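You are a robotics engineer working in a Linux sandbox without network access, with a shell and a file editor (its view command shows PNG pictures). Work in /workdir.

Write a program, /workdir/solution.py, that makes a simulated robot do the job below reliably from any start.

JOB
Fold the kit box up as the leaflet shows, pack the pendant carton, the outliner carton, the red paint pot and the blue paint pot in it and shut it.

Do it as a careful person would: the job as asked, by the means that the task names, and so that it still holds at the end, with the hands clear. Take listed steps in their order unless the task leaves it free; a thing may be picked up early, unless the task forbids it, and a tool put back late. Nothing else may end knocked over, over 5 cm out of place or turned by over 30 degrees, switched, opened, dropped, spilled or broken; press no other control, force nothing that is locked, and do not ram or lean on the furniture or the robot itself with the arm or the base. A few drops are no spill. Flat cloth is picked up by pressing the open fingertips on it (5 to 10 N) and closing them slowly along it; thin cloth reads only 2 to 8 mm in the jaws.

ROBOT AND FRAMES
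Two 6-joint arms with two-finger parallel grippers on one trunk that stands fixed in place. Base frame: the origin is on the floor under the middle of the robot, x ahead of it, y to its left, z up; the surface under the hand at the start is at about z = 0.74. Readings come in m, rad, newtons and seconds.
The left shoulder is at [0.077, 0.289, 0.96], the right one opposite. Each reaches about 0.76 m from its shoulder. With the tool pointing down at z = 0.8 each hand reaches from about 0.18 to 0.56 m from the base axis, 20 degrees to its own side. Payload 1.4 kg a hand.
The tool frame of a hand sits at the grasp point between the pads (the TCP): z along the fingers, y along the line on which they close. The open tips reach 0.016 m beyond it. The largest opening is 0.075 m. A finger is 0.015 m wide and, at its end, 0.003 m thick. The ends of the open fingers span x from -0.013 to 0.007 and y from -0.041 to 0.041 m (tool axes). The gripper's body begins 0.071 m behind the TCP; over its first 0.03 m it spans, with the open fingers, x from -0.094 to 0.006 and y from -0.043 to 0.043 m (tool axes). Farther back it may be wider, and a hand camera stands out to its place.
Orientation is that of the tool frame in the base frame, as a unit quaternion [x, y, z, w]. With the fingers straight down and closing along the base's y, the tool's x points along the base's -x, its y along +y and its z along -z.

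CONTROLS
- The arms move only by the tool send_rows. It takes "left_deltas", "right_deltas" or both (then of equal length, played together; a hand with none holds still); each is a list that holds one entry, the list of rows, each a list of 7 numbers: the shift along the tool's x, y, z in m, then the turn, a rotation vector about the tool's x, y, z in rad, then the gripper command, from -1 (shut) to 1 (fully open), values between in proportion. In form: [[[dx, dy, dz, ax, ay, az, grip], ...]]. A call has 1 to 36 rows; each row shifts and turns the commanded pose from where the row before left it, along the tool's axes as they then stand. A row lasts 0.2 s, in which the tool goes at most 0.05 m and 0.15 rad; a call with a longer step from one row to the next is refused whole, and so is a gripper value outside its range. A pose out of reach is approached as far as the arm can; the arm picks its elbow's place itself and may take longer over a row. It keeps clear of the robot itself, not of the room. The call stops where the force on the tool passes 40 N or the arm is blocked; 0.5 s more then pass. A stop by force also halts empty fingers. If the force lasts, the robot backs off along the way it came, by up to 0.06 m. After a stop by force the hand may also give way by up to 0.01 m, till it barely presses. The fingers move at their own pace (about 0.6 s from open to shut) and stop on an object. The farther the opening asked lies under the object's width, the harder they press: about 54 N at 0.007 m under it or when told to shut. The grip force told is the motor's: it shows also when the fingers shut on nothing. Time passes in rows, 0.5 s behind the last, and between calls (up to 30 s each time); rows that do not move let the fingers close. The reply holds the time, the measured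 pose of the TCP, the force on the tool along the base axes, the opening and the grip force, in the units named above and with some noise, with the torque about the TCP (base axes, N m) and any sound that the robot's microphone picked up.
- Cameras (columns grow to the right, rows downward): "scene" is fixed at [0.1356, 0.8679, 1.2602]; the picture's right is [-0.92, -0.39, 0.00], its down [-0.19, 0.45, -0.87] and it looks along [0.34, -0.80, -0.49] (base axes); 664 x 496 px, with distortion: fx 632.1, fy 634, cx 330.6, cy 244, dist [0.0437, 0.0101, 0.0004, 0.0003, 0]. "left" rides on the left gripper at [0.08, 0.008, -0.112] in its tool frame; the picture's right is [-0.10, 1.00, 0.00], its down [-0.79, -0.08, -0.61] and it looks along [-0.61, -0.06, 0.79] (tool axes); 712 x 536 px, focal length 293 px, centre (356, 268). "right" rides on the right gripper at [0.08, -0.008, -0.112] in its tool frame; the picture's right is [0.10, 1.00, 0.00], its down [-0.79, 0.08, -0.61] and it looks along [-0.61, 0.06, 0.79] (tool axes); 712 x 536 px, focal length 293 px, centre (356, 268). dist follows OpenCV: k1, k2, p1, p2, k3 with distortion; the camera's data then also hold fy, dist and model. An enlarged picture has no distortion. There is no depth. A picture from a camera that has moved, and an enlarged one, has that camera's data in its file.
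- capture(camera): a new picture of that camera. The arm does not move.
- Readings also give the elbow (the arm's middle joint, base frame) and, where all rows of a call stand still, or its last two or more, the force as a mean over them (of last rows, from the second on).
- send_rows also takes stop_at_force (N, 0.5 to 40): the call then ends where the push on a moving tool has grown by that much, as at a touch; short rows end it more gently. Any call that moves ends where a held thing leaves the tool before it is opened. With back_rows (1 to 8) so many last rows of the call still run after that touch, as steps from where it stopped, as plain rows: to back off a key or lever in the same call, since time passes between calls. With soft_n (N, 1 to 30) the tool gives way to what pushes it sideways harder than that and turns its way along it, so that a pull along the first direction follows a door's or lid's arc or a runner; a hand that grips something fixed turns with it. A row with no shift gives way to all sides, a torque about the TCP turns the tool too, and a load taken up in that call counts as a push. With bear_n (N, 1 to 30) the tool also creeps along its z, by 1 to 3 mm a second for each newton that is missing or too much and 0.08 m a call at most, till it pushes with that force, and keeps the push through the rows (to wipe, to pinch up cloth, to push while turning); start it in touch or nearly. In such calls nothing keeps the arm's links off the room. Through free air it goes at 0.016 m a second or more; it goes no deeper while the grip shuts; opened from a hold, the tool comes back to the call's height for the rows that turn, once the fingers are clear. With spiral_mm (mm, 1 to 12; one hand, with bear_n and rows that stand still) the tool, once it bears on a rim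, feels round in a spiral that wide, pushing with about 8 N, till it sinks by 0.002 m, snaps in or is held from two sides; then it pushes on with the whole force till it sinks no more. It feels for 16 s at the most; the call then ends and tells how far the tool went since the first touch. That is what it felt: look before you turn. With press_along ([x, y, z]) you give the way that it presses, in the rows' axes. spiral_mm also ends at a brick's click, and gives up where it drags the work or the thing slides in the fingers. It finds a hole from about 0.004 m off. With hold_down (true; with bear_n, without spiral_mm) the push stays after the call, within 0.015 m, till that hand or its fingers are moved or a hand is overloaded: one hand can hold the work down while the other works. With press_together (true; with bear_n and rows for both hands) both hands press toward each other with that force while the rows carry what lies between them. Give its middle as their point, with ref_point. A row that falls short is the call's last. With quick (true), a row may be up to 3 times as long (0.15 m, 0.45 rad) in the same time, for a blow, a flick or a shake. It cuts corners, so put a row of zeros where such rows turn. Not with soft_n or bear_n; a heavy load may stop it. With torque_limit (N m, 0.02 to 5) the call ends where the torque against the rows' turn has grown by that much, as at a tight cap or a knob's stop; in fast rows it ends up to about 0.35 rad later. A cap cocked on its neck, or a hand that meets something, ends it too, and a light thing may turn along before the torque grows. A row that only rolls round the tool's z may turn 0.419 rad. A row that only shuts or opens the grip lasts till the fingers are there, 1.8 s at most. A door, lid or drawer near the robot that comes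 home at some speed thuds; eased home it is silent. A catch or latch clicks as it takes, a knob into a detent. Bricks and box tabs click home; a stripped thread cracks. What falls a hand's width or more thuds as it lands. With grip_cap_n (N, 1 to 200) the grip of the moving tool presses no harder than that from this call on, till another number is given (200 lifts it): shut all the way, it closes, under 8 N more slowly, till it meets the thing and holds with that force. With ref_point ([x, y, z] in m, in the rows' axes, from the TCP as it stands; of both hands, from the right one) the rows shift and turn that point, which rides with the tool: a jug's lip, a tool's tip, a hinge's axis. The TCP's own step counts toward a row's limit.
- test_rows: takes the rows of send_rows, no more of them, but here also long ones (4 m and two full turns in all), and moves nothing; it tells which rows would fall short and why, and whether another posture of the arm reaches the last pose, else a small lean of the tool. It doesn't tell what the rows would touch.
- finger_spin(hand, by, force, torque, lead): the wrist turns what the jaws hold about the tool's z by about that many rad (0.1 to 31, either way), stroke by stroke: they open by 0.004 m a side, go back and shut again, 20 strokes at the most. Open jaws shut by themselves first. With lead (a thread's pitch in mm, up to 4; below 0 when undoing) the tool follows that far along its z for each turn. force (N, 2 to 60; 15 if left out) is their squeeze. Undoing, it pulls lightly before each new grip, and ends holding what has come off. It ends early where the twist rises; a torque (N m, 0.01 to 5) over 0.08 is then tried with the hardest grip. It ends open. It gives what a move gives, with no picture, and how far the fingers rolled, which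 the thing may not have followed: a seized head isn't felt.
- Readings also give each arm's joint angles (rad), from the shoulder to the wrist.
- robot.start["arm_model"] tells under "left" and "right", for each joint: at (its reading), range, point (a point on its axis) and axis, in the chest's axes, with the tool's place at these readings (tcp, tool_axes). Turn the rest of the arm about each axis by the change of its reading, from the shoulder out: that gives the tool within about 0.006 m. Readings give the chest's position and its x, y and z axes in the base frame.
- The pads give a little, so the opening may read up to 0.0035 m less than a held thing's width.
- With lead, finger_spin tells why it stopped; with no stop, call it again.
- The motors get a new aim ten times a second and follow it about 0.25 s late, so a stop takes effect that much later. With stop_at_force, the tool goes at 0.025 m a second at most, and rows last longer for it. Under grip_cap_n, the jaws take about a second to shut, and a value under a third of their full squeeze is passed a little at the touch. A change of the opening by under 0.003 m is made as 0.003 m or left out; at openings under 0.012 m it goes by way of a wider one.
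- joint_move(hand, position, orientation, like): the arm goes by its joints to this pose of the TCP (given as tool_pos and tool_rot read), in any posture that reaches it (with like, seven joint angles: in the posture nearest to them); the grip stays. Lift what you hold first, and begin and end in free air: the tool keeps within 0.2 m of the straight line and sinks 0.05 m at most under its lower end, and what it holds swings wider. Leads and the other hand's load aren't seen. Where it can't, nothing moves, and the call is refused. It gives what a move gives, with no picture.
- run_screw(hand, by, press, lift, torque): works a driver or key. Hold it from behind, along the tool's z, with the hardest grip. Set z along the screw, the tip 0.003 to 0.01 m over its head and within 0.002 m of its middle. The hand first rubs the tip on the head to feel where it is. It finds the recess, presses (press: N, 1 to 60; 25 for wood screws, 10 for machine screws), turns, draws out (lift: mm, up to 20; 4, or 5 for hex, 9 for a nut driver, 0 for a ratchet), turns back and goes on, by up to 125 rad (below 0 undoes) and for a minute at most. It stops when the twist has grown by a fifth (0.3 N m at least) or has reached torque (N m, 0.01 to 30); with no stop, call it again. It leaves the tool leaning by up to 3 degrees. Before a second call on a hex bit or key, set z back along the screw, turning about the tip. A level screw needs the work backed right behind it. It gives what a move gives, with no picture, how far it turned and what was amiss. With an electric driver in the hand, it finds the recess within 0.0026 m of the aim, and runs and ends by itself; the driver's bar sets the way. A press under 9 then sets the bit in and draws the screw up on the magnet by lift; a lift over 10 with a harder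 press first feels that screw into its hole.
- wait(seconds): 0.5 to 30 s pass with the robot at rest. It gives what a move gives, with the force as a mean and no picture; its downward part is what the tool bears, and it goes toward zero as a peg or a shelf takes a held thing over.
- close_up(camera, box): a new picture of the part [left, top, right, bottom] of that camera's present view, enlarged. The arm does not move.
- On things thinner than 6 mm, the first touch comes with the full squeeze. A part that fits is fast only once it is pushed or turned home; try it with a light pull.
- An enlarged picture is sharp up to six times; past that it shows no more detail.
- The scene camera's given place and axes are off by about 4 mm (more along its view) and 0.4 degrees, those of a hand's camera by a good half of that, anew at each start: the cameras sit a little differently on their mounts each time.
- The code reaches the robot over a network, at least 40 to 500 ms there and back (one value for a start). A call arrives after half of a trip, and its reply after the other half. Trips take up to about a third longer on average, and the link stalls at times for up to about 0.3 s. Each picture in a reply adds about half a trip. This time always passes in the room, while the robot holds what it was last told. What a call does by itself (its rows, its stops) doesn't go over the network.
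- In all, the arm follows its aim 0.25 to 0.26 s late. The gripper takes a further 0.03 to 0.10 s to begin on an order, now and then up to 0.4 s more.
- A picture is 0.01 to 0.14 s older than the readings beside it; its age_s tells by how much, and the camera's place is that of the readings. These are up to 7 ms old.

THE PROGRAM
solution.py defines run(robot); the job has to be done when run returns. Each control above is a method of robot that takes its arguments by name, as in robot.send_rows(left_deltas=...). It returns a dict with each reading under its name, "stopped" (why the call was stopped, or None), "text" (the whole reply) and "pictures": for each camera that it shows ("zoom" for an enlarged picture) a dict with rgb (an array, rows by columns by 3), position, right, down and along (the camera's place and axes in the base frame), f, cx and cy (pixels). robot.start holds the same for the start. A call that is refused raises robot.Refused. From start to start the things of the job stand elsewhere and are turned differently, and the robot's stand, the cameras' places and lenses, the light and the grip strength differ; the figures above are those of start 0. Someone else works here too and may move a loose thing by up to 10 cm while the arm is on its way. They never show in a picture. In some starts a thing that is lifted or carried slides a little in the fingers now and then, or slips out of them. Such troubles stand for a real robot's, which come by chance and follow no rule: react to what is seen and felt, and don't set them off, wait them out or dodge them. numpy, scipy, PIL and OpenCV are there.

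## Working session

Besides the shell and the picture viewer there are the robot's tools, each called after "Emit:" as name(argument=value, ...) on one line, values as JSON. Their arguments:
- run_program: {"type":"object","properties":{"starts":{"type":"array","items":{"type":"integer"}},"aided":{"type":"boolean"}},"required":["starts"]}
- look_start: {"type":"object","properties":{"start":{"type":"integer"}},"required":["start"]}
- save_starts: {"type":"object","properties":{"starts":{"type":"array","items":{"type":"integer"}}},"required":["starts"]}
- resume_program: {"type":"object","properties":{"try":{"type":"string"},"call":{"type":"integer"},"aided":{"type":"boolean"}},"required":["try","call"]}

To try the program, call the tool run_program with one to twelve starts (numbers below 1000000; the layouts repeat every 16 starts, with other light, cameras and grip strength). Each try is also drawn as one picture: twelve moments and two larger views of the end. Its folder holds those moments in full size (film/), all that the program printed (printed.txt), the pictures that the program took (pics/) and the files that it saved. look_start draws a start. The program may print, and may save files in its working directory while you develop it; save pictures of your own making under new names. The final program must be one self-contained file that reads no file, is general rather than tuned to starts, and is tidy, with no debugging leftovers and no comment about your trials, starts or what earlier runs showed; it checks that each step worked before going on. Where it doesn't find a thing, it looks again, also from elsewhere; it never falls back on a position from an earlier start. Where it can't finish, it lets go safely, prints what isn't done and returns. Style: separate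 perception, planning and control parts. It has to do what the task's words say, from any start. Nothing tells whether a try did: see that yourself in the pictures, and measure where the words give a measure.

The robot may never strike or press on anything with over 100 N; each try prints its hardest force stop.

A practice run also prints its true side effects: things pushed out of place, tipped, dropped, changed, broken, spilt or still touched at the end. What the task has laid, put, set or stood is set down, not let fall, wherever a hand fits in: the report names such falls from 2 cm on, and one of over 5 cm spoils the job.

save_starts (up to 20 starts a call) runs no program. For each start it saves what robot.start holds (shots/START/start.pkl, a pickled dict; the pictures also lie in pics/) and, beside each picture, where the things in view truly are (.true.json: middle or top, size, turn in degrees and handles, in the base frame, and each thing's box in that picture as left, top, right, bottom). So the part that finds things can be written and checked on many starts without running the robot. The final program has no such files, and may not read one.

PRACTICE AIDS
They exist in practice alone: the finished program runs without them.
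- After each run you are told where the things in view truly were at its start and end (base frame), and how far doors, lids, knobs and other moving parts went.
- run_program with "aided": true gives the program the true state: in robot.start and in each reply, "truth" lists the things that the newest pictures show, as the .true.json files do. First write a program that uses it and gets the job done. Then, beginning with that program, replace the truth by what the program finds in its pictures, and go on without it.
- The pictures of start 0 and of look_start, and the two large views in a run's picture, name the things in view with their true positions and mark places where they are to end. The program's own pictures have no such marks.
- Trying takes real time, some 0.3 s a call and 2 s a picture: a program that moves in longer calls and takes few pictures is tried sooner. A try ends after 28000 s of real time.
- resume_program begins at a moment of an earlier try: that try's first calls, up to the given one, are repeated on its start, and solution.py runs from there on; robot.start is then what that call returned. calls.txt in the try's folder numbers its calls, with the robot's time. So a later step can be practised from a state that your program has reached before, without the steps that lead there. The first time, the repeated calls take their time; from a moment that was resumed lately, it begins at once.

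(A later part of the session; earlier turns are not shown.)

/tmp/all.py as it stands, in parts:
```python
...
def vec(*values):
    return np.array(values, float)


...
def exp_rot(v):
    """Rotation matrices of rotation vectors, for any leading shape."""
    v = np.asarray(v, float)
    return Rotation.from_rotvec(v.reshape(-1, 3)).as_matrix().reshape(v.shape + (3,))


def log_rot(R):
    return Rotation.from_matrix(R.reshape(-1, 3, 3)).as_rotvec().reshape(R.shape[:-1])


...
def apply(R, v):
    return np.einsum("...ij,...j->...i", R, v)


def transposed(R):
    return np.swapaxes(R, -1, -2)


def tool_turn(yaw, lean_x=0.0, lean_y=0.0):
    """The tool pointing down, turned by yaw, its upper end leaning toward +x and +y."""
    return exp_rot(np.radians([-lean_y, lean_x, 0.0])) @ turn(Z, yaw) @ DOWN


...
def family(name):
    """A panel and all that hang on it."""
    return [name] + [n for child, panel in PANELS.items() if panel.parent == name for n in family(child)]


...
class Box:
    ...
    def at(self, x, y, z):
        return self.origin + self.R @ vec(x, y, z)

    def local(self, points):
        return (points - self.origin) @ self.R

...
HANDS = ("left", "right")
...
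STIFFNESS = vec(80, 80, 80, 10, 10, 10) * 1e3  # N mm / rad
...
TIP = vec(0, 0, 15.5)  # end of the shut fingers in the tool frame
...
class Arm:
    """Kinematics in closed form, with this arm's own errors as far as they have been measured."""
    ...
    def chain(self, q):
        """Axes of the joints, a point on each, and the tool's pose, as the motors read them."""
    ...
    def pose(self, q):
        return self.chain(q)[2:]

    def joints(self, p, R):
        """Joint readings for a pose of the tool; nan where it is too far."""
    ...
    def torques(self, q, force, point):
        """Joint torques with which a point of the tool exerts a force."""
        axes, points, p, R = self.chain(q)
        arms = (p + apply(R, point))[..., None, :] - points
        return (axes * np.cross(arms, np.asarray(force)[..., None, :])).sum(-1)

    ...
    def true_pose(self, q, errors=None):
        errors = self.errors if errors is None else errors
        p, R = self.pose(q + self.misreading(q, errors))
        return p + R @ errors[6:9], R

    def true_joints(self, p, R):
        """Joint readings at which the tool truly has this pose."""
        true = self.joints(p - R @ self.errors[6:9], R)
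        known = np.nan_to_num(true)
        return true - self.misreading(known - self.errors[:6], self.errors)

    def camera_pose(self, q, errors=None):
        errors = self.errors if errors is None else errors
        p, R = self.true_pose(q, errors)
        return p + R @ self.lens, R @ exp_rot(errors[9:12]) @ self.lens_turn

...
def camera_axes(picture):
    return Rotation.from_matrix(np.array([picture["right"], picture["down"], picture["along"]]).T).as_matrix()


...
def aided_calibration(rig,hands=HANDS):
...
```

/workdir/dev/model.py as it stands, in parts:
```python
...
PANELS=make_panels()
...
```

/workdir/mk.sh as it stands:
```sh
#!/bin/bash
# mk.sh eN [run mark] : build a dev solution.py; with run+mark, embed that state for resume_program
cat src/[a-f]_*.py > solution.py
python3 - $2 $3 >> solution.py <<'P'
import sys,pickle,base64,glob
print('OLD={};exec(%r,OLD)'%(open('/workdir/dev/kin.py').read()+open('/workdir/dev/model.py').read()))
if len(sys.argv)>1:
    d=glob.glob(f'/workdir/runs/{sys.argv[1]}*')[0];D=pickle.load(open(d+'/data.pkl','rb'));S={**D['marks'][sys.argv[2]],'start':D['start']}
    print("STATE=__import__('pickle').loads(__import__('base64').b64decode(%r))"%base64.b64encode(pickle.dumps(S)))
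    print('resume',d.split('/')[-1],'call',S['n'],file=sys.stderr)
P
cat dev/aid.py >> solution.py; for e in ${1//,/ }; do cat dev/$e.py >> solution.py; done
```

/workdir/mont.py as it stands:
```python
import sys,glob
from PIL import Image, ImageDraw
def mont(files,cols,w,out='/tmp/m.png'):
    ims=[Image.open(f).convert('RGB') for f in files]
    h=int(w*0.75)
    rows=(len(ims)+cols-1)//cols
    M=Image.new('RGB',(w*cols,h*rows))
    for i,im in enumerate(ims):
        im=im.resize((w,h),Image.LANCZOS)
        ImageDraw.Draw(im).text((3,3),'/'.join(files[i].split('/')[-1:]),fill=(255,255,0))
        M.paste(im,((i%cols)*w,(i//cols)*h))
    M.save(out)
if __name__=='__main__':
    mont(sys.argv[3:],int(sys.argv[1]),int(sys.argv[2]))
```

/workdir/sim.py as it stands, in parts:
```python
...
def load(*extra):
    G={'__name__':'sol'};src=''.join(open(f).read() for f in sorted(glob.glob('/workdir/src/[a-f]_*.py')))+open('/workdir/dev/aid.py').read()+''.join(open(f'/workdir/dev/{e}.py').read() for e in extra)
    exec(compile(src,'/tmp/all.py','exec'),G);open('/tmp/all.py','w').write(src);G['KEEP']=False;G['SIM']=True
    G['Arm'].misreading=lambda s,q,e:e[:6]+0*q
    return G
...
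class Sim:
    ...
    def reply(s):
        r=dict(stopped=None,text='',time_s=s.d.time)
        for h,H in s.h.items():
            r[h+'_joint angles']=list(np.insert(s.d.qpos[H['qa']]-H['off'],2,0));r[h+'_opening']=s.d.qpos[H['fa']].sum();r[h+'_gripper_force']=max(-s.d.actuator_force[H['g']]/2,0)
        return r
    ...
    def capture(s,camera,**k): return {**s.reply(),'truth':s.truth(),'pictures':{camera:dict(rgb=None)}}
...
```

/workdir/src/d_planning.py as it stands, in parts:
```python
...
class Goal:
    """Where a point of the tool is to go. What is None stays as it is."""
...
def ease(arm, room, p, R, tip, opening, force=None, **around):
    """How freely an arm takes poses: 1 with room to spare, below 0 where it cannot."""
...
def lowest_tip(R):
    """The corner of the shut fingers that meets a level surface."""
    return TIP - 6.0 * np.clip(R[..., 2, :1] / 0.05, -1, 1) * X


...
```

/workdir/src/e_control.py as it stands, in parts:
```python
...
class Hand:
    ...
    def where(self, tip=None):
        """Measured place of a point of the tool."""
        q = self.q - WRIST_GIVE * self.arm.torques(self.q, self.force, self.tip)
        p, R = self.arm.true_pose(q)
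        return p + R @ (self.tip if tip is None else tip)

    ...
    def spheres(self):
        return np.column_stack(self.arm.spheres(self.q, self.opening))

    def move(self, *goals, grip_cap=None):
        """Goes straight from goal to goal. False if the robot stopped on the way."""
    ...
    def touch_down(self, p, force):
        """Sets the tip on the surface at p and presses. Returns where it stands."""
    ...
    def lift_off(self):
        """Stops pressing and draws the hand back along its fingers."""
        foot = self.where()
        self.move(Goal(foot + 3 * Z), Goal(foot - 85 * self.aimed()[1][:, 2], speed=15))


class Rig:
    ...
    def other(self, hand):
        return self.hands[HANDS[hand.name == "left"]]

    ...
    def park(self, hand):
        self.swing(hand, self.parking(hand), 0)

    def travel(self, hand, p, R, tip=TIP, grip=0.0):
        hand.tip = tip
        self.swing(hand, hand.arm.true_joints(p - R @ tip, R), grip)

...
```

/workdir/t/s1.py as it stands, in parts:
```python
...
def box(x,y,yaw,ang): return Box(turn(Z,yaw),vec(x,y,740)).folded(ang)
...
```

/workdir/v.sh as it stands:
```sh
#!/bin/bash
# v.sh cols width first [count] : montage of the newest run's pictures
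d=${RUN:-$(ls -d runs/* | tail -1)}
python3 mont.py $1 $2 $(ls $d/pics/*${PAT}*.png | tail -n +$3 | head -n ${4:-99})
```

```bash
cd /workdir; cat > t/a3.py <<'E'
from s1 import *
OLD={};exec(open('/workdir/dev/kin.py').read()+open('/workdir/dev/model.py').read(),OLD)
np.set_printoptions(precision=1,suppress=True,linewidth=200)
D=pickle.load(open(glob.glob('/workdir/runs/%s*'%sys.argv[1])[0]+'/data.pkl','rb'));full=OLD['OUT']
N2={'back ear':'bear','front ear':'fear'}
for s in D['shots']:
    t={x['name']:x for x in s['truth']}
    if 'kit box' in t: kb=t['kit box']
    h=s['cam']
    if h=='scene': continue
    a=Arm(h,D['start'])
    B=box(kb['centre'][0]*1e3,kb['centre'][1]*1e3,kb['yaw'],{});pic=dict(s['pic']);pic['rgb']=cv2.imdecode(pic['rgb'],1);a.errors=s['errors'][h]
    R=camera_axes(pic)@a.lens_turn.T;q=a.joints(np.array(pic['position'])*1e3-R@a.lens,R);pc,C=a.camera_pose(q)
    bad=[m for n in PANELS if abs(s['ang'].get(n,0))>2 for m in family(n)];bad=[N2.get(n[:-1],n[:-1])+n[-1] for n in bad];m=~np.isin(full[2],bad);OLD['OUT']=tuple(v[m] for v in full)
    Rc,tc,info=OLD['fit_flat'](pic,C.T@B.R,C.T@(B.origin-pc))
    Ct=Rc.T;pt=-Rc.T@tc;Rt=Ct@(exp_rot(a.errors[9:12])@a.lens_turn).T;p=pt-Rt@a.lens;pm,Rm=a.true_pose(q)
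    tq=[l for l in D['log'] if np.abs(l[2]-q).max()<.004];tau=(tq[-1][1]-q)*STIFFNESS/1e3 if tq else 0*q;dq=a.joints(B.origin+B.R@p-B.R@Rt@a.errors[6:9],B.R@Rt)-q
    print(s['n'],h[0],info['n'],'%.2f'%info['rms'],'rot err',np.degrees(log_rot(B.R@Rt@Rm.T)),'true tip',p+Rt@TIP,'err',p+Rt@TIP-B.local(pm+Rm@TIP),'slope %.1f'%np.degrees(np.arcsin(Rt[2,1])),'tau',tau,'dq',np.degrees(dq))
E
cd t; python3 a3.py 042_start2; python3 a3.py 042_start9; cd ..; RUN=runs/042_start2 PAT=left ./v.sh 3 500 7 6
```

```text
4 l 206 0.26 rot err [2.8 4.1 1.3] true tip [ 27.7 132.1 111.8] err [-0.6  5.5  1.7] slope -7.1 tau [ 0.2  1.6 -2.1 -0.1 -0.1  0.1] dq [-0.2  3.5 -5.2  6.3  1.3  1. ]
6 l 139 0.16 rot err [0.5 1.2 0.3] true tip [100.   26.6  70. ] err [ 0.7  8.8 -2.1] slope -6.0 tau [ 0.4  1.8 -1.5 -0.2 -0.1 -0.1] dq [-1.3  2.1 -2.7  5.9  0.8  0.5]
8 l 152 0.22 rot err [0.8 0.6 0.3] true tip [ 0.5  5.7 67. ] err [ 3.6  6.4 -2.3] slope -6.8 tau [ 0.  0.  0.  0.  0. -0.] dq [-2.   3.  -3.5  5.9  1.3 -0. ]
10 l 164 0.38 rot err [ 0.7 -0.1 -0.8] true tip [ 1.3 30.1 64.5] err [ 1.1 -0.6  2.1] slope 3.7 tau [0. 0. 0. 0. 0. 0.] dq [-1.   3.3 -5.1  6.3  2.3  0.3]
12 l 191 0.24 rot err [-0.7  0.2 -0.4] true tip [ 68.5 177.8  87. ] err [ 0.9 -8.1 -3.4] slope -4.1 tau [ 0.  0.  0.  0.  0. -0.] dq [-0.5  4.1 -4.7  5.   1.   1. ]
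15 r 182 0.23 rot err [-1.5  2.3 -1.9] true tip [  5.8 -74.2 104.9] err [-2.9 -4.4 -4.3] slope 8.4 tau [0. 0. 0. 0. 0. 0.] dq [-0.4  1.6 -1.3  2.2  0.2  1.5]
17 r 155 0.17 rot err [-0.3  1.2 -0.2] true tip [102.   15.4  71.3] err [ 0.9 -6.2 -1.6] slope 6.1 tau [ 0.3  1.6 -0.6 -0.2  0.1 -0.1] dq [-1.3  1.5 -1.2  3.  -0.6  1.2]
19 r 169 0.25 rot err [-0.5  0.3 -0.3] true tip [ 0.9 54.4 66.8] err [ 0.3 -4.8 -0.1] slope 7.0 tau [ 0.  0.  0.  0.  0. -0.] dq [-1.4  1.2 -0.8  2.7  0.   1. ]
21 r 148 0.36 rot err [-0.1 -0.4  0.5] true tip [ 1.4 30.5 61.2] err [1.4 2.2 0.7] slope -3.6 tau [-0.5  1.8 -1.7  0.1  0.1  0.1] dq [-0.9  2.  -2.7  2.8  0.5  1. ]
23 r 188 0.21 rot err [ 0.1  0.6 -0. ] true tip [  34.6 -131.2   88.5] err [-1.   4.8 -1.4] slope 4.0 tau [ 0.  0.  0.  0.  0. -0.] dq [-0.6  2.2 -2.1  2.6  0.   1.8]
82 l 97 0.23 rot err [0.3 0.2 0.3] true tip [95.2 30.5  6.7] err [10.9  2.4  7.5] slope 1.4 tau [ 0.  0.  0.  0.  0. -0.] dq [-2.3  4.7 -9.   9.1  1.5 -0.3]
84 l 98 0.22 rot err [0.2 0.2 0.3] true tip [95.3 30.6  6. ] err [11.4  2.   8.9] slope 0.7 tau [ 0.  0.  0.  0.  0. -0.] dq [-2.3  4.8 -9.5  9.4  1.5 -0.3]
86 l 89 0.22 rot err [ 0.2 -0.2  0.3] true tip [89.1 30.7 10.9] err [11.9  3.8  9. ] slope 7.9 tau [ 0.  0.  0.  0.  0. -0.] dq [-2.5  3.5 -7.   7.9  1.7 -0.5]
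88 l 81 0.22 rot err [ 0.6 -0.8  0.4] true tip [81.2 30.  15.3] err [12.5  3.8 11.4] slope 15.0 tau [ 0.  0.  0.  0.  0. -0.] dq [-2.4  2.9 -6.3  7.5  2.3 -0.4]
90 l 79 0.24 rot err [ 0.4 -1.1  0.4] true tip [74.3 29.9 15.8] err [13.2  4.8 11.6] slope 21.3 tau [ 0.  0.  0.  0.  0. -0.] dq [-2.6  2.3 -5.2  6.6  2.3 -0.7]
92 l 57 0.16 rot err [ 0.5 -1.9  0.6] true tip [65.9 28.8 15.7] err [12.2  4.8 12.6] slope 28.6 tau [ 0.  0.  0.  0.  0. -0.] dq [-2.3  1.8 -4.2  5.7  3.  -0.4]
94 l 46 0.18 rot err [ 0.4 -2.1  0.6] true tip [58.9 28.4 13.1] err [11.9  5.9 13.2] slope 34.8 tau [ 0.  0.  0.  0.  0. -0.] dq [-2.4  1.4 -3.5  5.   3.1 -0.7]
4 l 183 0.23 rot err [ 2.8 -0.3 -3.2] true tip [ 25.4 129.7 102.6] err [ 3.1  2.2 -6. ] slope -7.4 tau [ 0.2  1.2 -2.   0.  -0.1  0.1] dq [ 1.1  1.8 -1.6  0.7  2.7 -2.2]
6 l 133 0.15 rot err [0.5 0.2 0. ] true tip [101.8  29.3  71.3] err [2.2 3.8 1. ] slope -5.3 tau [ 0.  0.  0.  0.  0. -0.] dq [ 0.6  1.4 -1.4  1.1  2.6 -2.7]
8 l 140 0.28 rot err [ 0.3  0.5 -0. ] true tip [ 2.7  3.4 68.2] err [ 0.5  2.7 -0.5] slope -7.1 tau [ 0.  0.  0.  0.  0. -0.] dq [ 0.2  1.4 -1.4  1.1  2.3 -2.9]
10 l 147 0.47 rot err [ 0.3  0.4 -0.3] true tip [ 1.9 30.3 61.6] err [ 1.7 -0.4 -0.1] slope 3.8 tau [-0.5  1.4 -1.1  0.1  0.1  0.2] dq [ 0.5  2.1 -2.7  1.5  2.6 -2.9]
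12 l 189 0.23 rot err [-0.3  0.1 -0.4] true tip [ 55.  182.   88.4] err [-2.2 -6.5 -1.9] slope -3.8 tau [ 0.  0.  0.  0.  0. -0.] dq [ 1.4  1.5 -1.1  0.2  2.2 -2.1]
15 r 178 0.26 rot err [ 0.6 -1.6  0.8] true tip [ 16.3 -70.  105.7] err [ 2.8 -0.4 -1.8] slope 10.6 tau [ 0.1  1.5 -2.4  0.  -0.1  0.1] dq [-0.  -0.9  1.7 -2.4  0.3 -0.9]
17 r 165 0.21 rot err [-0.2  0.7 -0.1] true tip [96.1 23.2 73.2] err [-2.9 -2.4  0.6] slope 6.0 tau [0. 0. 0. 0. 0. 0.] dq [-0.1 -0.6  1.  -1.1 -0.1 -0.9]
19 r 173 0.24 rot err [-0.3  0.1 -0. ] true tip [-1.9 58.8 66.9] err [-2.2 -0.8 -1.8] slope 6.6 tau [ 0.  0.  0.  0.  0. -0.] dq [ 0.  -0.4  1.3 -1.7  0.4 -0.8]
21 r 146 0.39 rot err [-0.  -0.1 -0. ] true tip [ 0.5 29.7 61.4] err [-2.1  1.  -0.7] slope -3.4 tau [0. 0. 0. 0. 0. 0.] dq [ 0.1 -1.   2.4 -2.5  0.3 -0.6]
23 r 188 0.23 rot err [ 0.2  0.1 -0. ] true tip [  44.7 -127.9   92.9] err [-1.3  5.2  2.4] slope 3.6 tau [0. 0. 0. 0. 0. 0.] dq [ 0.6 -0.2  0.1 -1.   0.3 -0.1]
102 l 56 0.25 rot err [-0.   1.4  0.9] true tip [89.  34.  -4.6] err [ 2.6  2.8 -0.3] slope 0.2 tau [ 0.  0.  0.  0.  0. -0.] dq [-0.4  2.7 -4.   3.   1.3 -2.8]
104 l 57 0.25 rot err [-0.1  1.3  1. ] true tip [87.2 34.7 -4.3] err [2.5 3.6 0.2] slope 0.4 tau [ 0.  0.  0.  0.  0. -0.] dq [-0.5  2.4 -3.4  2.7  1.3 -2.8]
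106 l 50 0.28 rot err [-0.   0.9  1.3] true tip [85.  35.7  1.6] err [3.2 5.4 1.2] slope 9.0 tau [ 0.  0.  0.  0.  0. -0.] dq [-0.6  1.7 -2.3  2.1  1.6 -2.6]
108 l 28 0.23 rot err [0.2 0.1 1.4] true tip [83.6 35.8  8.4] err [4.6 5.7 4.1] slope 18.5 tau [ 0.  0.  0.  0.  0. -0.] dq [-0.6  1.1 -2.   1.9  2.2 -2.3]
110 l 1 0.59 rot err [-0.4  0.1  0. ] true tip [85.8 28.9  6.5] err [-0.2 -1.1  1. ] slope 26.9 tau [ 0.  0.  0.  0.  0. -0.] dq [ 0.4  1.1 -1.2  0.7  1.9 -2.7]
112 l 0 nan rot err [-0.  0.  0.] true tip [84.7 30.5  6.2] err [-0. -0. -0.] slope 33.5 tau [ 0.  0.  0.  0.  0. -0.] dq [ 0.4  1.3 -1.2  0.7  2.2 -2.8]
114 l 0 nan rot err [0. 0. 0.] true tip [82.2 30.8  5.6] err [-0. -0. -0.] slope 42.1 tau [ 0.  0.  0.  0.  0. -0.] dq [ 0.4  1.3 -1.2  0.7  2.2 -2.8]<string>:116: RuntimeWarning: invalid value encountered in scalar divide
```

View /tmp/m.png

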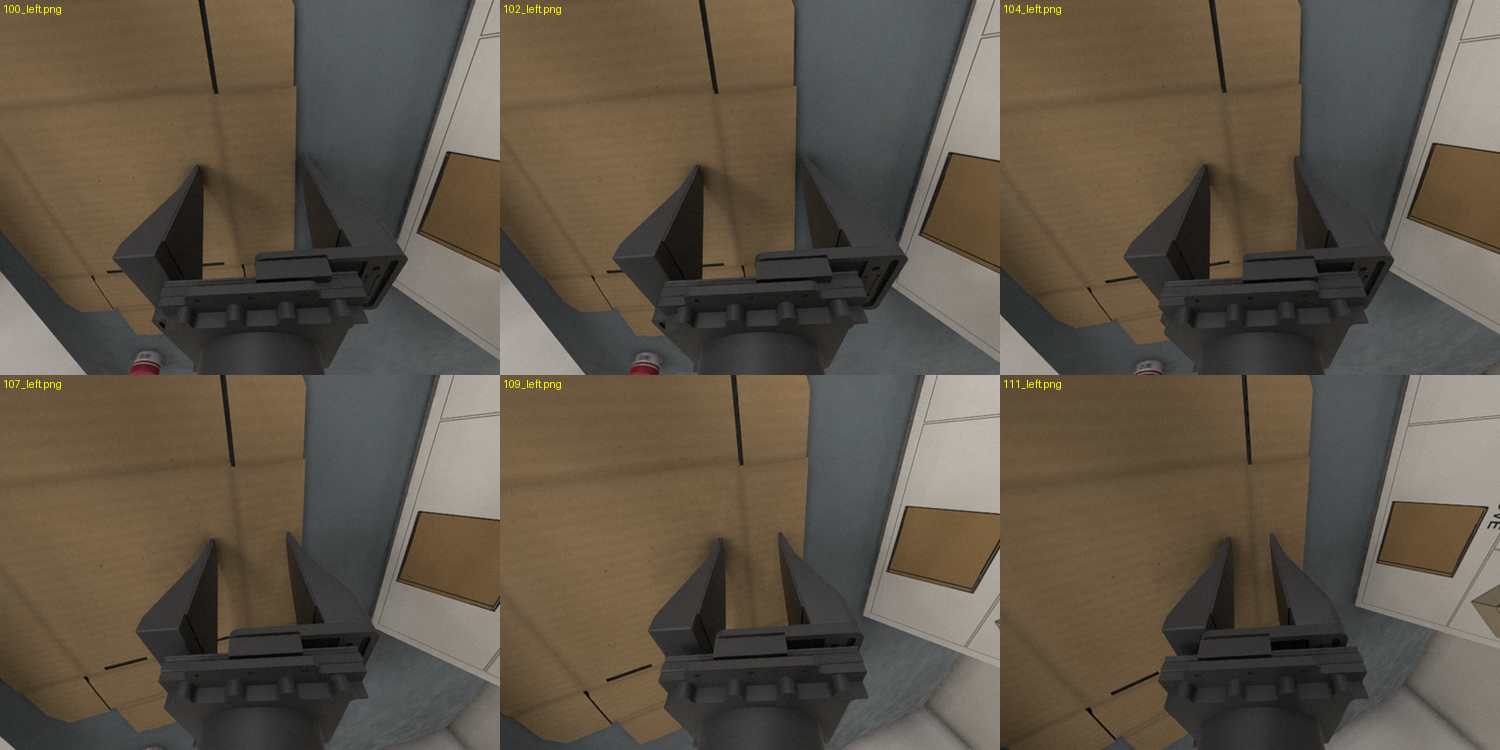

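```bash
cd /workdir; cat > dev/e23.py <<'E'
def main(rig):
    aided_calibration(rig);B=rig.room.box;rng=np.random.default_rng(1);SPY.tags={}
    def shot(h,tag): SPY.capture(camera=h.name);SPY.shots[-1]['tag']=tag;SPY.shots[-1]['reply']={k:v for k,v in rig.link.reply.items() if k.startswith(h.name)}
    for name in HANDS:
        h=rig.hands[name];sg=1 if name=='left' else -1;rig.park(rig.other(h));S=rig.other(h).spheres();n=0
        while n<24:
            p=B.at(rng.uniform(-110,130),rng.uniform(-130,220) if sg>0 else rng.uniform(-170,90),rng.choice([25,40,70,120]));R=tool_turn(rng.uniform(-150,150),*rng.uniform(-32,32,2))
            if ease(h.arm,rig.room,p[None],R[None],TIP,40,others=S,working=False)[0]<.8: continue
            c,C=h.arm.camera_pose(h.arm.true_joints(p-R@TIP,R));P=(np.c_[OLD['OUT'][0],0*OLD['OUT'][0][:,0]]@B.R.T+B.origin-c)@C
            uv=P[:,:2]/P[:,2:]*293+(356,268);ok=(P[:,2]>30)&(uv[:,0]>0)&(uv[:,0]<712)&(uv[:,1]>0)&((uv[:,1]<300)|(abs(uv[:,0]-356)>200)&(uv[:,1]<536))
            if ok.sum()<90: continue
            n+=1;h.move(Goal(h.where()+max(0,830-h.where()[2])*Z));rig.travel(h,p+max(0,810-p[2])*Z,R,TIP,rng.choice([0,40,75]));h.move(Goal(p));shot(h,'free')
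        for x,y,yaw,lx,ly in[(65,50,-90,0,10),(-60,20,-80,0,10),(0,0,0,0,0),(40,-20,-40,-15,20),(-20,30,-130,10,10)]:
            p=B.at(x,sg*y-30*(sg<0),3);R=tool_turn(sg*yaw,lx,sg*ly)
            if ease(h.arm,rig.room,p[None],R[None],TIP,0,-24*Z,others=S)[0]<.2: continue
            h.move(Goal(h.where()+max(0,800-h.where()[2])*Z));rig.travel(h,p+45*Z,R,lowest_tip(R));shot(h,'hover');h.move(Goal(p+9*Z));shot(h,'near')
            foot=h.touch_down(p,2);shot(h,'2')
            for f in(9,16,24): h.move(Goal(foot,force=-f*Z));shot(h,str(f))
            h.lift_off()
E
./mk.sh e23
```

```text
(no output)
```

Emit:
run_program(starts=[2,25,18], aided=true)

```text
start 2: the program ran to its end; ended at 543 s after 356 calls; force stops 0; side effects: none; picture: runs/043_start2/film.png
truly, at the start (base frame, m): kit box middle [0.353, 0.021, 0.741], turned 6.0 degrees; pendant carton middle [0.511, -0.253, 0.75], turned -118.0 degrees; kit box inside top [0.353, 0.023, 0.743], turned 6.0 degrees; outliner carton middle [0.425, -0.324, 0.75], turned 69.0 degrees; red paint pot middle [0.3, -0.248, 0.752], turned 129.0 degrees; blue paint pot middle [0.24, -0.404, 0.752], turned -111.0 degrees; kit box left side middle [0.25, 0.01, 0.741], turned to -0.0 degrees (shut 90.0, open 0.0); kit box left front ear middle [0.263, -0.097, 0.741], turned to -0.0 degrees (shut 90.0, open 0.0); kit box front wall middle [0.365, -0.086, 0.741], turned to -0.0 degrees (shut 90.0, open 0.0); kit box left back ear middle [0.239, 0.117, 0.741], turned to 0.0 degrees (shut 90.0, open 0.0); kit box back wall middle [0.341, 0.129, 0.741], turned to -0.0 degrees (shut 90.0, open 0.0); kit box wall top middle [0.368, -0.116, 0.741], turned to -0.0 degrees (shut 90.0, open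 0.0); kit box inner wall middle [0.372, -0.145, 0.741], turned to -0.0 degrees (shut 90.0, open 0.0); kit box right side middle [0.455, 0.033, 0.741], turned to -0.0 degrees (shut 90.0, open 0.0); kit box right front ear middle [0.467, -0.074, 0.741], turned to -0.0 degrees (shut 90.0, open 0.0); kit box right back ear middle [0.443, 0.14, 0.741], turned to 0.0 degrees (shut 90.0, open 0.0)
truly, at the end (base frame, m): kit box middle [0.353, 0.021, 0.741], turned 6.0 degrees; pendant carton middle [0.511, -0.253, 0.75], turned -118.0 degrees; kit box inside top [0.353, 0.023, 0.743], turned 6.0 degrees; outliner carton middle [0.425, -0.324, 0.75], turned 69.0 degrees; red paint pot middle [0.3, -0.248, 0.752], turned 129.0 degrees; blue paint pot middle [0.24, -0.404, 0.752], turned -111.0 degrees; kit box front wall middle [0.365, -0.087, 0.742], turned to 0.0 degrees (shut 90.0, open 0.0); kit box wall top middle [0.368, -0.116, 0.742], turned to 0.0 degrees (shut 90.0, open 0.0); kit box left front ear middle [0.262, -0.097, 0.742], turned to 0.0 degrees (shut 90.0, open 0.0); kit box inner wall middle [0.371, -0.146, 0.742], turned to 0.0 degrees (shut 90.0, open 0.0); kit box left side middle [0.25, 0.01, 0.742], turned to 0.1 degrees (shut 90.0, open 0.0); kit box right front ear middle [0.467, -0.074, 0.742], turned to 0.0 degrees (shut 90.0, open 0.0); kit box right side middle [0.456, 0.032, 0.742], turned to 0.1 degrees (shut 90.0, open 0.0); kit box back wall middle [0.341, 0.129, 0.742], turned to 0.0 degrees (shut 90.0, open 0.0); kit box lid flap middle [0.319, 0.329, 0.741], turned to 0.0 degrees (shut 90.0, open 0.0); kit box left lid wing middle [0.237, 0.224, 0.742], turned to 0.0 degrees (shut 90.0, open 0.0)
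truly, parts that move: kit box left side turns from 90 (shut) to 0 (open) degrees: -0 at the start, -0 to 0.1 on the way, 0.1 at the end; kit box left front ear turns from 90 (shut) to 0 (open) degrees: -0 at the start, -0 to -0 on the way, 0 at the end; kit box front wall turns from 90 (shut) to 0 (open) degrees: -0 at the start, -0 to 0.1 on the way, 0 at the end; kit box left back ear turns from 90 (shut) to 0 (open) degrees: 0 at the start, 0 to 0.1 on the way, 0.1 at the end; kit box back wall turns from 90 (shut) to 0 (open) degrees: -0 at the start, -0 to 0.1 on the way, 0 at the end; kit box wall top turns from 90 (shut) to 0 (open) degrees: -0 at the start, -0 to -0 on the way, 0 at the end; kit box inner wall turns from 90 (shut) to 0 (open) degrees: -0 at the start, -0 to -0 on the way, 0 at the end; kit box right side turns from 90 (shut) to 0 (open) degrees: -0 at the start, -0 to 0.1 on the way, 0.1 at the end
left 5 [-1.2  3.1 -4.1  5.5  1.3  0.5] [ 0.2 -4.4 -2. ] rms 2.0
right 5 [-1.2  1.6 -1.6  2.5  0.2  1.1] [2.3 2.8 0.6] rms 1.2

start 25: the program ran to its end; ended at 614 s after 396 calls; force stops 0; side effects: none; picture: runs/043_start25/film.png
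truly, at the start (base frame, m): kit box middle [0.352, 0.036, 0.741], turned 2.0 degrees; pendant carton middle [0.513, -0.124, 0.75], turned -108.0 degrees; kit box inside top [0.352, 0.038, 0.743], turned 2.0 degrees; outliner carton middle [0.46, -0.248, 0.75], turned 120.0 degrees; red paint pot middle [0.482, -0.34, 0.752], turned 46.0 degrees; blue paint pot middle [0.301, -0.224, 0.752], turned -71.0 degrees; kit box left side middle [0.249, 0.033, 0.741], turned to -0.0 degrees (shut 90.0, open 0.0); kit box left back ear middle [0.246, 0.14, 0.741], turned to 0.0 degrees (shut 90.0, open 0.0); kit box inner wall middle [0.357, -0.132, 0.741], turned to -0.0 degrees (shut 90.0, open 0.0); kit box left front ear middle [0.252, -0.075, 0.741], turned to -0.0 degrees (shut 90.0, open 0.0); kit box back wall middle [0.348, 0.144, 0.741], turned to -0.0 degrees (shut 90.0, open 0.0); kit box wall top middle [0.356, -0.102, 0.741], turned to -0.0 degrees (shut 90.0, open 0.0); kit box front wall middle [0.355, -0.072, 0.741], turned to -0.0 degrees (shut 90.0, open 0.0); kit box right side middle [0.455, 0.039, 0.741], turned to -0.0 degrees (shut 90.0, open 0.0); kit box right front ear middle [0.458, -0.068, 0.741], turned to -0.0 degrees (shut 90.0, open 0.0); kit box left lid wing middle [0.253, 0.248, 0.741], turned to 0.0 degrees (shut 90.0, open 0.0)
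truly, at the end (base frame, m): kit box middle [0.352, 0.036, 0.741], turned 2.0 degrees; pendant carton middle [0.513, -0.124, 0.75], turned -108.0 degrees; kit box inside top [0.352, 0.038, 0.743], turned 2.0 degrees; outliner carton middle [0.46, -0.248, 0.75], turned 120.0 degrees; red paint pot middle [0.482, -0.34, 0.752], turned 46.0 degrees; blue paint pot middle [0.301, -0.224, 0.752], turned -71.0 degrees; kit box front wall middle [0.355, -0.072, 0.742], turned to 0.0 degrees (shut 90.0, open 0.0); kit box wall top middle [0.356, -0.102, 0.742], turned to -0.0 degrees (shut 90.0, open 0.0); kit box left front ear middle [0.252, -0.075, 0.742], turned to 0.0 degrees (shut 90.0, open 0.0); kit box inner wall middle [0.357, -0.131, 0.742], turned to -0.0 degrees (shut 90.0, open 0.0); kit box left side middle [0.248, 0.033, 0.742], turned to 0.1 degrees (shut 90.0, open 0.0); kit box right front ear middle [0.458, -0.068, 0.742], turned to 0.0 degrees (shut 90.0, open 0.0); kit box right side middle [0.455, 0.039, 0.742], turned to 0.1 degrees (shut 90.0, open 0.0); kit box back wall middle [0.348, 0.144, 0.742], turned to 0.0 degrees (shut 90.0, open 0.0); kit box left lid wing middle [0.252, 0.248, 0.742], turned to 0.0 degrees (shut 90.0, open 0.0); kit box left back ear middle [0.245, 0.14, 0.742], turned to 0.0 degrees (shut 90.0, open 0.0)
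truly, parts that move: kit box left side turns from 90 (shut) to 0 (open) degrees: -0 at the start, -0 to 0.1 on the way, 0.1 at the end; kit box left back ear turns from 90 (shut) to 0 (open) degrees: 0 at the start, 0 to 0.1 on the way, 0 at the end; kit box inner wall turns from 90 (shut) to 0 (open) degrees: -0 at the start, -0 to -0 on the way, -0 at the end; kit box left front ear turns from 90 (shut) to 0 (open) degrees: -0 at the start, -0 to -0 on the way, 0 at the end; kit box back wall turns from 90 (shut) to 0 (open) degrees: -0 at the start, -0 to 0.1 on the way, 0 at the end; kit box wall top turns from 90 (shut) to 0 (open) degrees: -0 at the start, -0 to -0 on the way, -0 at the end; kit box front wall turns from 90 (shut) to 0 (open) degrees: -0 at the start, -0 to -0 on the way, 0 at the end; kit box right side turns from 90 (shut) to 0 (open) degrees: -0 at the start, -0 to 0.1 on the way, 0.1 at the end
left 5 [ 0.7  1.2 -1.4  0.7  2.3 -2.5] [ 0.8 -2.6  1.1] rms 1.6
right 5 [ 0.1  0.2  0.7 -1.9  0.  -1.2] [ 1.5  0.4 -0.9] rms 1.2

start 18: the program ran to its end; ended at 548 s after 357 calls; force stops 0; side effects: none; picture: runs/043_start18/film.png
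truly, at the start (base frame, m): kit box middle [0.353, 0.021, 0.741], turned 6.0 degrees; pendant carton middle [0.511, -0.253, 0.75], turned -118.0 degrees; kit box inside top [0.353, 0.023, 0.743], turned 6.0 degrees; outliner carton middle [0.425, -0.324, 0.75], turned 69.0 degrees; red paint pot middle [0.3, -0.248, 0.752], turned 129.0 degrees; blue paint pot middle [0.24, -0.404, 0.752], turned -111.0 degrees; kit box left side middle [0.25, 0.01, 0.741], turned to -0.0 degrees (shut 90.0, open 0.0); kit box left front ear middle [0.263, -0.097, 0.741], turned to -0.0 degrees (shut 90.0, open 0.0); kit box front wall middle [0.365, -0.086, 0.741], turned to -0.0 degrees (shut 90.0, open 0.0); kit box left back ear middle [0.239, 0.117, 0.741], turned to 0.0 degrees (shut 90.0, open 0.0); kit box back wall middle [0.341, 0.129, 0.741], turned to -0.0 degrees (shut 90.0, open 0.0); kit box wall top middle [0.368, -0.116, 0.741], turned to -0.0 degrees (shut 90.0, open 0.0); kit box inner wall middle [0.372, -0.145, 0.741], turned to -0.0 degrees (shut 90.0, open 0.0); kit box right side middle [0.455, 0.033, 0.741], turned to -0.0 degrees (shut 90.0, open 0.0); kit box right front ear middle [0.467, -0.074, 0.741], turned to -0.0 degrees (shut 90.0, open 0.0); kit box right back ear middle [0.443, 0.14, 0.741], turned to 0.0 degrees (shut 90.0, open 0.0)
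truly, at the end (base frame, m): kit box middle [0.352, 0.022, 0.741], turned 6.0 degrees; pendant carton middle [0.511, -0.253, 0.75], turned -118.0 degrees; kit box inside top [0.352, 0.023, 0.743], turned 6.0 degrees; outliner carton middle [0.425, -0.324, 0.75], turned 69.0 degrees; red paint pot middle [0.3, -0.248, 0.752], turned 129.0 degrees; blue paint pot middle [0.24, -0.404, 0.752], turned -111.0 degrees; kit box front wall middle [0.364, -0.086, 0.742], turned to 0.1 degrees (shut 90.0, open 0.0); kit box wall top middle [0.368, -0.116, 0.742], turned to 0.0 degrees (shut 90.0, open 0.0); kit box inner wall middle [0.371, -0.145, 0.742], turned to -0.0 degrees (shut 90.0, open 0.0); kit box left front ear middle [0.262, -0.097, 0.742], turned to 0.0 degrees (shut 90.0, open 0.0); kit box left side middle [0.25, 0.01, 0.742], turned to 0.1 degrees (shut 90.0, open 0.0); kit box right front ear middle [0.467, -0.074, 0.742], turned to 0.0 degrees (shut 90.0, open 0.0); kit box right side middle [0.455, 0.033, 0.742], turned to 0.1 degrees (shut 90.0, open 0.0); kit box back wall middle [0.34, 0.129, 0.741], turned to 0.0 degrees (shut 90.0, open 0.0); kit box lid flap middle [0.318, 0.329, 0.742], turned to 0.0 degrees (shut 90.0, open 0.0); kit box left lid wing middle [0.237, 0.225, 0.742], turned to 0.0 degrees (shut 90.0, open 0.0)
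truly, parts that move: kit box left side turns from 90 (shut) to 0 (open) degrees: -0 at the start, -0 to 0.1 on the way, 0.1 at the end; kit box left front ear turns from 90 (shut) to 0 (open) degrees: -0 at the start, -0 to -0 on the way, 0 at the end; kit box front wall turns from 90 (shut) to 0 (open) degrees: -0 at the start, -0 to 0.1 on the way, 0.1 at the end; kit box left back ear turns from 90 (shut) to 0 (open) degrees: 0 at the start, 0 to 0.1 on the way, 0 at the end; kit box back wall turns from 90 (shut) to 0 (open) degrees: -0 at the start, -0 to 0.1 on the way, 0 at the end; kit box wall top turns from 90 (shut) to 0 (open) degrees: -0 at the start, -0 to -0 on the way, 0 at the end; kit box inner wall turns from 90 (shut) to 0 (open) degrees: -0 at the start, -0 to -0 on the way, -0 at the end; kit box right side turns from 90 (shut) to 0 (open) degrees: -0 at the start, -0 to 0.1 on the way, 0.1 at the end
left 5 [-1.3  3.4 -3.9  5.   1.2  0.5] [-3.6 -2.2  0.2] rms 2.1
right 5 [-1.   2.  -1.9  2.4  0.3  1.3] [-0.8  1.5  3.1] rms 1.3
```

```bash
cd /workdir; ls -la --time-style=full-iso runs | tail -3
```

```text
drwxr-xr-x  4 agent agent 4096 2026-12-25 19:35:01.889891844 +0000 043_start18
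drwxr-xr-x  4 agent agent 4096 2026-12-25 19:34:59.569891760 +0000 043_start2
drwxr-xr-x  4 agent agent 4096 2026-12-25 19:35:35.993893091 +0000 043_start25
```

```bash
cd /workdir; cat > t/c1.py <<'E'
from s1 import *
OLD={};exec(open('/workdir/dev/kin.py').read()+open('/workdir/dev/model.py').read(),OLD)
def one(run):
    D=pickle.load(open('/workdir/runs/%s/data.pkl'%run,'rb'));out=[]
    for s in D['shots']:
        t={x['name']:x for x in s['truth']}
        if 'kit box' in t: kb=t['kit box']
        h=s['cam'];a=Arm(h,D['start'])
        B=box(kb['centre'][0]*1e3,kb['centre'][1]*1e3,kb['yaw'],{});pic=dict(s['pic']);pic['rgb']=cv2.imdecode(pic['rgb'],1);a.errors=D['shots'][-1]['errors'][h]
        R=camera_axes(pic)@a.lens_turn.T;q=a.joints(np.array(pic['position'])*1e3-R@a.lens,R);pc,C=a.camera_pose(q)
        Rc,tc,info=OLD['fit_flat'](pic,C.T@B.R,C.T@(B.origin-pc))
        if info['n']<40 or not info['rms']<.6: continue
        k=info['w']>.4;Xb=(info['X'])[k]
        l=min(D['log'],key=lambda l:np.abs(l[2]-q).max() if l[0]==h else 9)
        out.append(dict(n=s['n'],h=h,q=q,tag=s.get('tag','cal'),Rc=Rc,tc=tc,X=Xb,uv=info['uv'][k],nrm=info['nrm'][k],H=info['H'],cmd=l[1],heading=l[3],force=l[4],aim=l[5],pose=(*B.origin[:2],B.yaw),reply=s.get('reply')))
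    return run,(D['start'],out)
if __name__=='__main__':
    R=dict(Pool(2).map(one,['043_start2','043_start18','043_start25']));pickle.dump(R,open('/tmp/cal.pkl','wb'));print([len(v[1]) for v in R.values()])
E
cat > t/c2.py <<'E'
from s1 import *
from scipy.optimize import least_squares
np.set_printoptions(precision=2,suppress=True,linewidth=200)
R=pickle.load(open('/tmp/cal.pkl','rb'))
def grav(a,q):
    ax,pt,p,Rt=a.chain(q);ms=[(1.2,(pt[:,1]+pt[:,2])/2,2),(1.0,(pt[:,2]+pt[:,3])/2,3),(.45,pt[:,3],3),(.4,pt[:,4],4),(.9,p+apply(Rt,vec(-44,0,-100)),6)]
    T=np.zeros_like(q)
    for m,c,k in ms: T[:,:k]+=(ax[:,:k]*np.cross(c[:,None]-pt[:,:k],vec(0,0,-9.81*m))).sum(-1)/1e3
    return T
def fit(run,model,use=lambda o:o['tag'] in('free','cal','hover','near'),verb=True):
    st,O=R[run];O=[o for o in O if use(o)];As={h:Arm(h,st) for h in HANDS};S={}
    for h in HANDS:
        L=[o for o in O if o['h']==h];q=np.array([o['q'] for o in L]);F=np.array([o['force'] for o in L])
        S[h]=dict(L=L,q=q,g=grav(As[h],q),c=-As[h].torques(q,F,TIP)/1e3,hd=np.array([o['heading'] for o in L]),Rc=np.array([o['Rc'] for o in L]),tc=np.array([o['tc'] for o in L]),W=np.array([np.linalg.cholesky(np.linalg.inv(np.linalg.inv(o['H'])*.5**2*4+np.diag([1e-6]*3+[.1]*3))).T for o in L]))
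    spread=np.r_[np.radians([3]*6),[2]*3,[.005]*3,model['spread']];n=len(spread);x0=O[0]['pose']
    def res(x,full=False):
        B=box(x0[0]+x[0],x0[1]+x[1],x0[2]+x[2],{});out=[x[:3]/.5];E={}
        for i,h in enumerate(HANDS):
            e=x[3+i*n:3+i*n+n]*spread;a=As[h];s=S[h];p,Rt=a.pose(s['q']+e[:6]+model['f'](e[12:],s));C=Rt@exp_rot(e[9:12])@a.lens_turn;pc=p+apply(Rt,a.lens+e[6:9])
            Rc=transposed(C)@B.R;tc=apply(transposed(C),B.origin-pc);dR=Rc@transposed(s['Rc']);d=np.c_[log_rot(dR),tc-apply(dR,s['tc'])]
            out+=[e/spread,apply(s['W'],d).ravel()];tipc=(exp_rot(e[9:12])@a.lens_turn).T@(TIP-a.lens-e[6:9]);E[h]=(e,apply(B.R@transposed(s['Rc']),tipc-s['tc'])+B.origin-(p+apply(Rt,TIP)),np.degrees(d[:,:3]))
        return E if full else np.concatenate(out)
    r=least_squares(res,np.zeros(3+2*n),loss='soft_l1');E=res(r.x,True)
    if verb:
        print(run,'cost %.0f'%r.cost,r.x[:3])
        for h in HANDS: e,t,rr=E[h];print('  ',h[0],np.degrees(e[:6]),e[6:9],np.degrees(e[12:]),'tip',t.std(0),'rot',rr.std(0))
    return S,E
M={'offs':dict(spread=[],f=lambda e,s:0),
 'flex':dict(spread=[.01]*4,f=lambda e,s:(s['g']+s['c'])*np.r_[0,e,0]),
 'lash':dict(spread=[.02]*5,f=lambda e,s:np.tanh((s['g']+s['c'])/.05)*np.r_[0,e]),
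 'head':dict(spread=[.02]*6,f=lambda e,s:s['hd']*e),
 'gain':dict(spread=[.03]*6,f=lambda e,s:(s['q']-s['q'].mean(0))*e),
 'sin':dict(spread=[.02]*12,f=lambda e,s:np.sin(s['q'])*e[:6]+np.cos(s['q'])*e[6:]),}
if __name__=='__main__':
    for k,m in M.items():
        print(k)
        for run in R: fit(run,m)
E
cd t; python3 c1.py; time python3 c2.py
```

```text
[106, 106, 118]
offs
043_start2 cost 875 [-16.32   4.18   1.17]
   l [-0.5   1.03  0.42  3.71  1.02  2.06] [ 1.59 -1.14 -5.68] [] tip [1.49 1.92 1.76] rot [0.42 0.5  0.31]
   r [1.01 0.5  0.76 1.6  0.38 1.94] [ 2.33  0.72 -1.16] [] tip [1.51 2.26 1.27] rot [0.31 0.34 0.28]
043_start18 cost 808 [-16.3    3.8    1.23]
   l [-0.5   0.95  0.65  3.39  1.02  2.36] [-3.16  0.84 -1.25] [] tip [1.84 1.99 1.63] rot [0.51 0.44 0.35]
   r [0.94 0.52 0.66 1.64 0.36 1.92] [-1.32  0.01  2.83] [] tip [1.52 1.43 1.44] rot [0.32 0.26 0.27]
043_start25 cost 965 [-2.78  7.33  0.6 ]
   l [ 0.11  0.76  0.22  0.33  2.41 -2.63] [-1.12 -0.45 -1.46] [] tip [1.5  2.38 1.24] rot [0.38 0.37 0.27]
   r [ 1.15  0.7   0.29 -1.91  0.08 -0.7 ] [-0.74  0.45 -2.25] [] tip [1.68 2.12 1.92] rot [0.31 0.36 0.33]
flex
043_start2 cost 782 [-15.97   4.29   1.05]
   l [-0.54  0.69 -0.47  4.19  1.05  1.93] [ 1.43 -1.14 -2.68] [-0.    0.13  0.62  1.24] tip [1.35 1.69 1.6 ] rot [0.4  0.44 0.23]
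   r [ 0.96  0.1  -0.07  1.75  0.34  2.02] [2.12 0.9  0.71] [0.01 0.16 0.26 0.83] tip [1.4  2.11 1.22] rot [0.3  0.33 0.25]
043_start18 cost 669 [-16.55   5.69   1.32]
   l [-0.73  0.35  0.03  3.9   0.98  2.21] [-3.23  0.95  2.31] [-0.01  0.15  0.69  1.27] tip [1.42 1.56 1.5 ] rot [0.49 0.42 0.24]
   r [ 1.15  0.43 -0.58  1.86  0.38  2.04] [-1.54  0.09  4.79] [-0.01  0.19  0.34  0.65] tip [1.35 1.41 1.36] rot [0.35 0.27 0.24]
043_start25 cost 887 [-2.26  9.03  0.67]
   l [-0.11  0.25 -0.3   0.75  2.4  -2.76] [-0.85 -0.47  1.22] [0.01 0.1  0.45 1.01] tip [1.32 2.19 1.1 ] rot [0.35 0.34 0.21]
   r [ 1.26  1.01 -0.8  -1.56  0.15 -0.66] [-0.93  0.57 -0.58] [-0.02  0.11  0.49 -0.75] tip [1.89 2.1  1.89] rot [0.3  0.37 0.31]
lash
043_start2 cost 813 [-16.01   4.77   1.2 ]
   l [-0.6   0.68  0.35  3.87  0.99  2.  ] [ 1.42 -1.19 -4.1 ] [ 0.1   0.05  0.23  0.16 -0.  ] tip [1.49 1.76 1.65] rot [0.39 0.45 0.24]
   r [1.02 0.4  0.46 1.74 0.32 1.92] [2.21 0.68 0.04] [0.06 0.07 0.18 0.04 0.  ] tip [1.48 2.19 1.22] rot [0.3  0.31 0.26]
043_start18 cost 729 [-16.52   5.     1.35]
   l [-0.62  0.41  0.68  3.71  0.94  2.34] [-3.31  1.06  1.22] [0.06 0.1  0.25 0.2  0.  ] tip [1.69 1.83 1.5 ] rot [0.51 0.4  0.27]
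   r [1.06 0.44 0.32 1.84 0.33 1.93] [-1.27  0.03  4.09] [0.06 0.05 0.17 0.06 0.  ] tip [1.44 1.47 1.43] rot [0.34 0.27 0.24]
043_start25 cost 911 [-2.43  7.76  0.6 ]
   l [ 0.06  0.47  0.01  0.75  2.41 -2.65] [-0.93 -0.26  0.82] [0.07 0.   0.2  0.18 0.  ] tip [1.39 2.29 1.11] rot [0.37 0.33 0.23]
   r [ 1.15  0.66  0.03 -1.75  0.07 -0.71] [-0.68  0.46 -1.65] [ 0.09  0.    0.15 -0.08  0.  ] tip [1.69 2.06 1.93] rot [0.31 0.37 0.33]
head
043_start2 cost 736 [-15.22   4.75   1.2 ]
   l [-0.67  1.12  0.25  3.74  0.96  1.9 ] [ 1.24 -0.9  -5.34] [-0.14 -0.14 -0.03 -0.19 -0.11 -0.12] tip [1.38 1.67 1.61] rot [0.38 0.42 0.28]
   r [0.94 0.66 0.45 1.71 0.35 1.87] [ 2.08  0.85 -0.84] [-0.14 -0.07 -0.07 -0.11 -0.07 -0.08] tip [1.38 1.9  1.31] rot [0.31 0.29 0.26]
043_start18 cost 677 [-15.55   4.23   1.28]
   l [-0.61  1.02  0.52  3.52  1.    2.28] [-3.25  1.16 -0.83] [-0.12 -0.14 -0.07 -0.17 -0.14 -0.08] tip [1.73 1.8  1.53] rot [0.49 0.4  0.31]
   r [0.93 0.59 0.57 1.65 0.36 1.87] [-1.76 -0.08  3.06] [-0.12 -0.08 -0.1  -0.13 -0.07 -0.03] tip [1.32 1.34 1.44] rot [0.32 0.24 0.24]
043_start25 cost 837 [-1.87  6.88  0.59]
   l [ 0.09  0.86 -0.08  0.52  2.35 -2.7 ] [-1.59 -0.39 -0.72] [-0.23 -0.09 -0.03 -0.1  -0.09 -0.03] tip [1.12 2.03 1.13] rot [0.36 0.33 0.26]
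   r [ 1.02  0.74  0.32 -1.94  0.08 -0.85] [-1.3   0.58 -2.35] [-0.12 -0.06 -0.09 -0.07 -0.04  0.08] tip [1.43 1.97 1.85] rot [0.29 0.35 0.35]
gain
043_start2 cost 699 [-14.92   4.44   1.09]
   l [-0.65  0.92  0.28  3.89  1.08  1.85] [ 1.01 -1.2  -4.63] [-0.65 -1.4  -1.01 -0.93 -0.51 -0.07] tip [1.37 1.33 1.5 ] rot [0.37 0.4  0.24]
   r [0.93 0.49 0.67 1.6  0.42 1.94] [ 2.05  0.71 -0.77] [-0.64 -0.8  -0.73 -0.51 -0.45 -0.05] tip [1.25 1.85 1.05] rot [0.3  0.28 0.27]
043_start18 cost 630 [-15.12   3.74   1.13]
   l [-0.58  0.74  0.28  4.    1.07  2.2 ] [-3.74  1.14  1.18] [-0.6  -1.61 -1.25 -1.19 -0.75 -0.03] tip [1.45 1.48 1.48] rot [0.45 0.39 0.23]
   r [0.83 0.51 0.74 1.48 0.41 1.92] [-1.5   0.09  2.72] [-0.52 -0.83 -0.67 -0.46 -0.36 -0.03] tip [1.29 1.32 1.25] rot [0.34 0.27 0.23]
043_start25 cost 807 [0.02 7.12 0.6 ]
   l [-0.09  0.95 -0.51  0.84  2.43 -2.8 ] [-1.21 -0.6   0.02] [-0.96 -1.27 -0.84 -0.74 -0.43 -0.07] tip [1.24 1.91 0.98] rot [0.34 0.34 0.27]
   r [ 0.89  1.05 -0.29 -1.69  0.1  -0.96] [-0.87  0.6  -2.29] [-0.56 -0.59 -0.37 -0.58  0.15 -0.06] tip [1.6  1.96 1.77] rot [0.29 0.39 0.29]
sin
043_start2 cost 683 [-14.79   4.45   1.09]
   l [-0.81 -1.18  1.08  2.79  0.21  1.93] [ 1.   -1.17 -4.61] [-0.46 -0.1  -0.65 -0.17  0.87 -0.09  0.53  2.65  1.29  1.62  0.4  -0.16] tip [1.3  1.33 1.55] rot [0.34 0.41 0.22]
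   r [ 0.6   0.03  0.9   1.05 -0.13  1.96] [ 2.08  0.56 -0.58] [-0.32 -0.41 -0.31  0.01  0.5  -0.08  0.71  0.91  0.82  0.92  0.5  -0.06] tip [1.27 1.84 1.05] rot [0.29 0.28 0.27]
043_start18 cost 616 [-15.24   4.16   1.16]
   l [-1.3   0.83  1.17  3.08  0.63  2.26] [-3.7   1.19  1.15] [-0.05 -1.36 -0.57 -0.41  0.45 -0.04  0.92  0.76  1.38  1.54  0.78 -0.09] tip [1.43 1.52 1.51] rot [0.44 0.4  0.22]
   r [ 0.77 -0.21  0.98  1.37 -0.87  1.94] [-1.45  0.01  3.07] [-0.31 -0.3  -0.35 -0.24  1.3  -0.04  0.42  1.17  0.77  0.57  0.3  -0.  ] tip [1.3  1.3  1.25] rot [0.33 0.28 0.24]
043_start25 cost 783 [-0.11  7.12  0.56]
   l [-0.21 -0.2   0.04  0.17  1.76 -2.65] [-1.16 -0.73 -0.11] [-0.73 -0.42 -0.37 -0.16  0.69 -0.07  0.64  1.7   0.93  0.99  0.3  -0.3 ] tip [1.17 1.92 1.03] rot [0.32 0.36 0.24]
   r [ 1.05  0.12 -0.1  -1.1  -2.41 -0.87] [-0.78  0.6  -1.96] [-0.49  0.1  -0.27 -0.76  2.6  -0.04  0.21  1.14  0.4   0.08 -0.1  -0.07] tip [1.62 1.95 1.72] rot [0.28 0.38 0.29]
real	0m7.657s
user	0m14.456s
sys	0m0.115s
```

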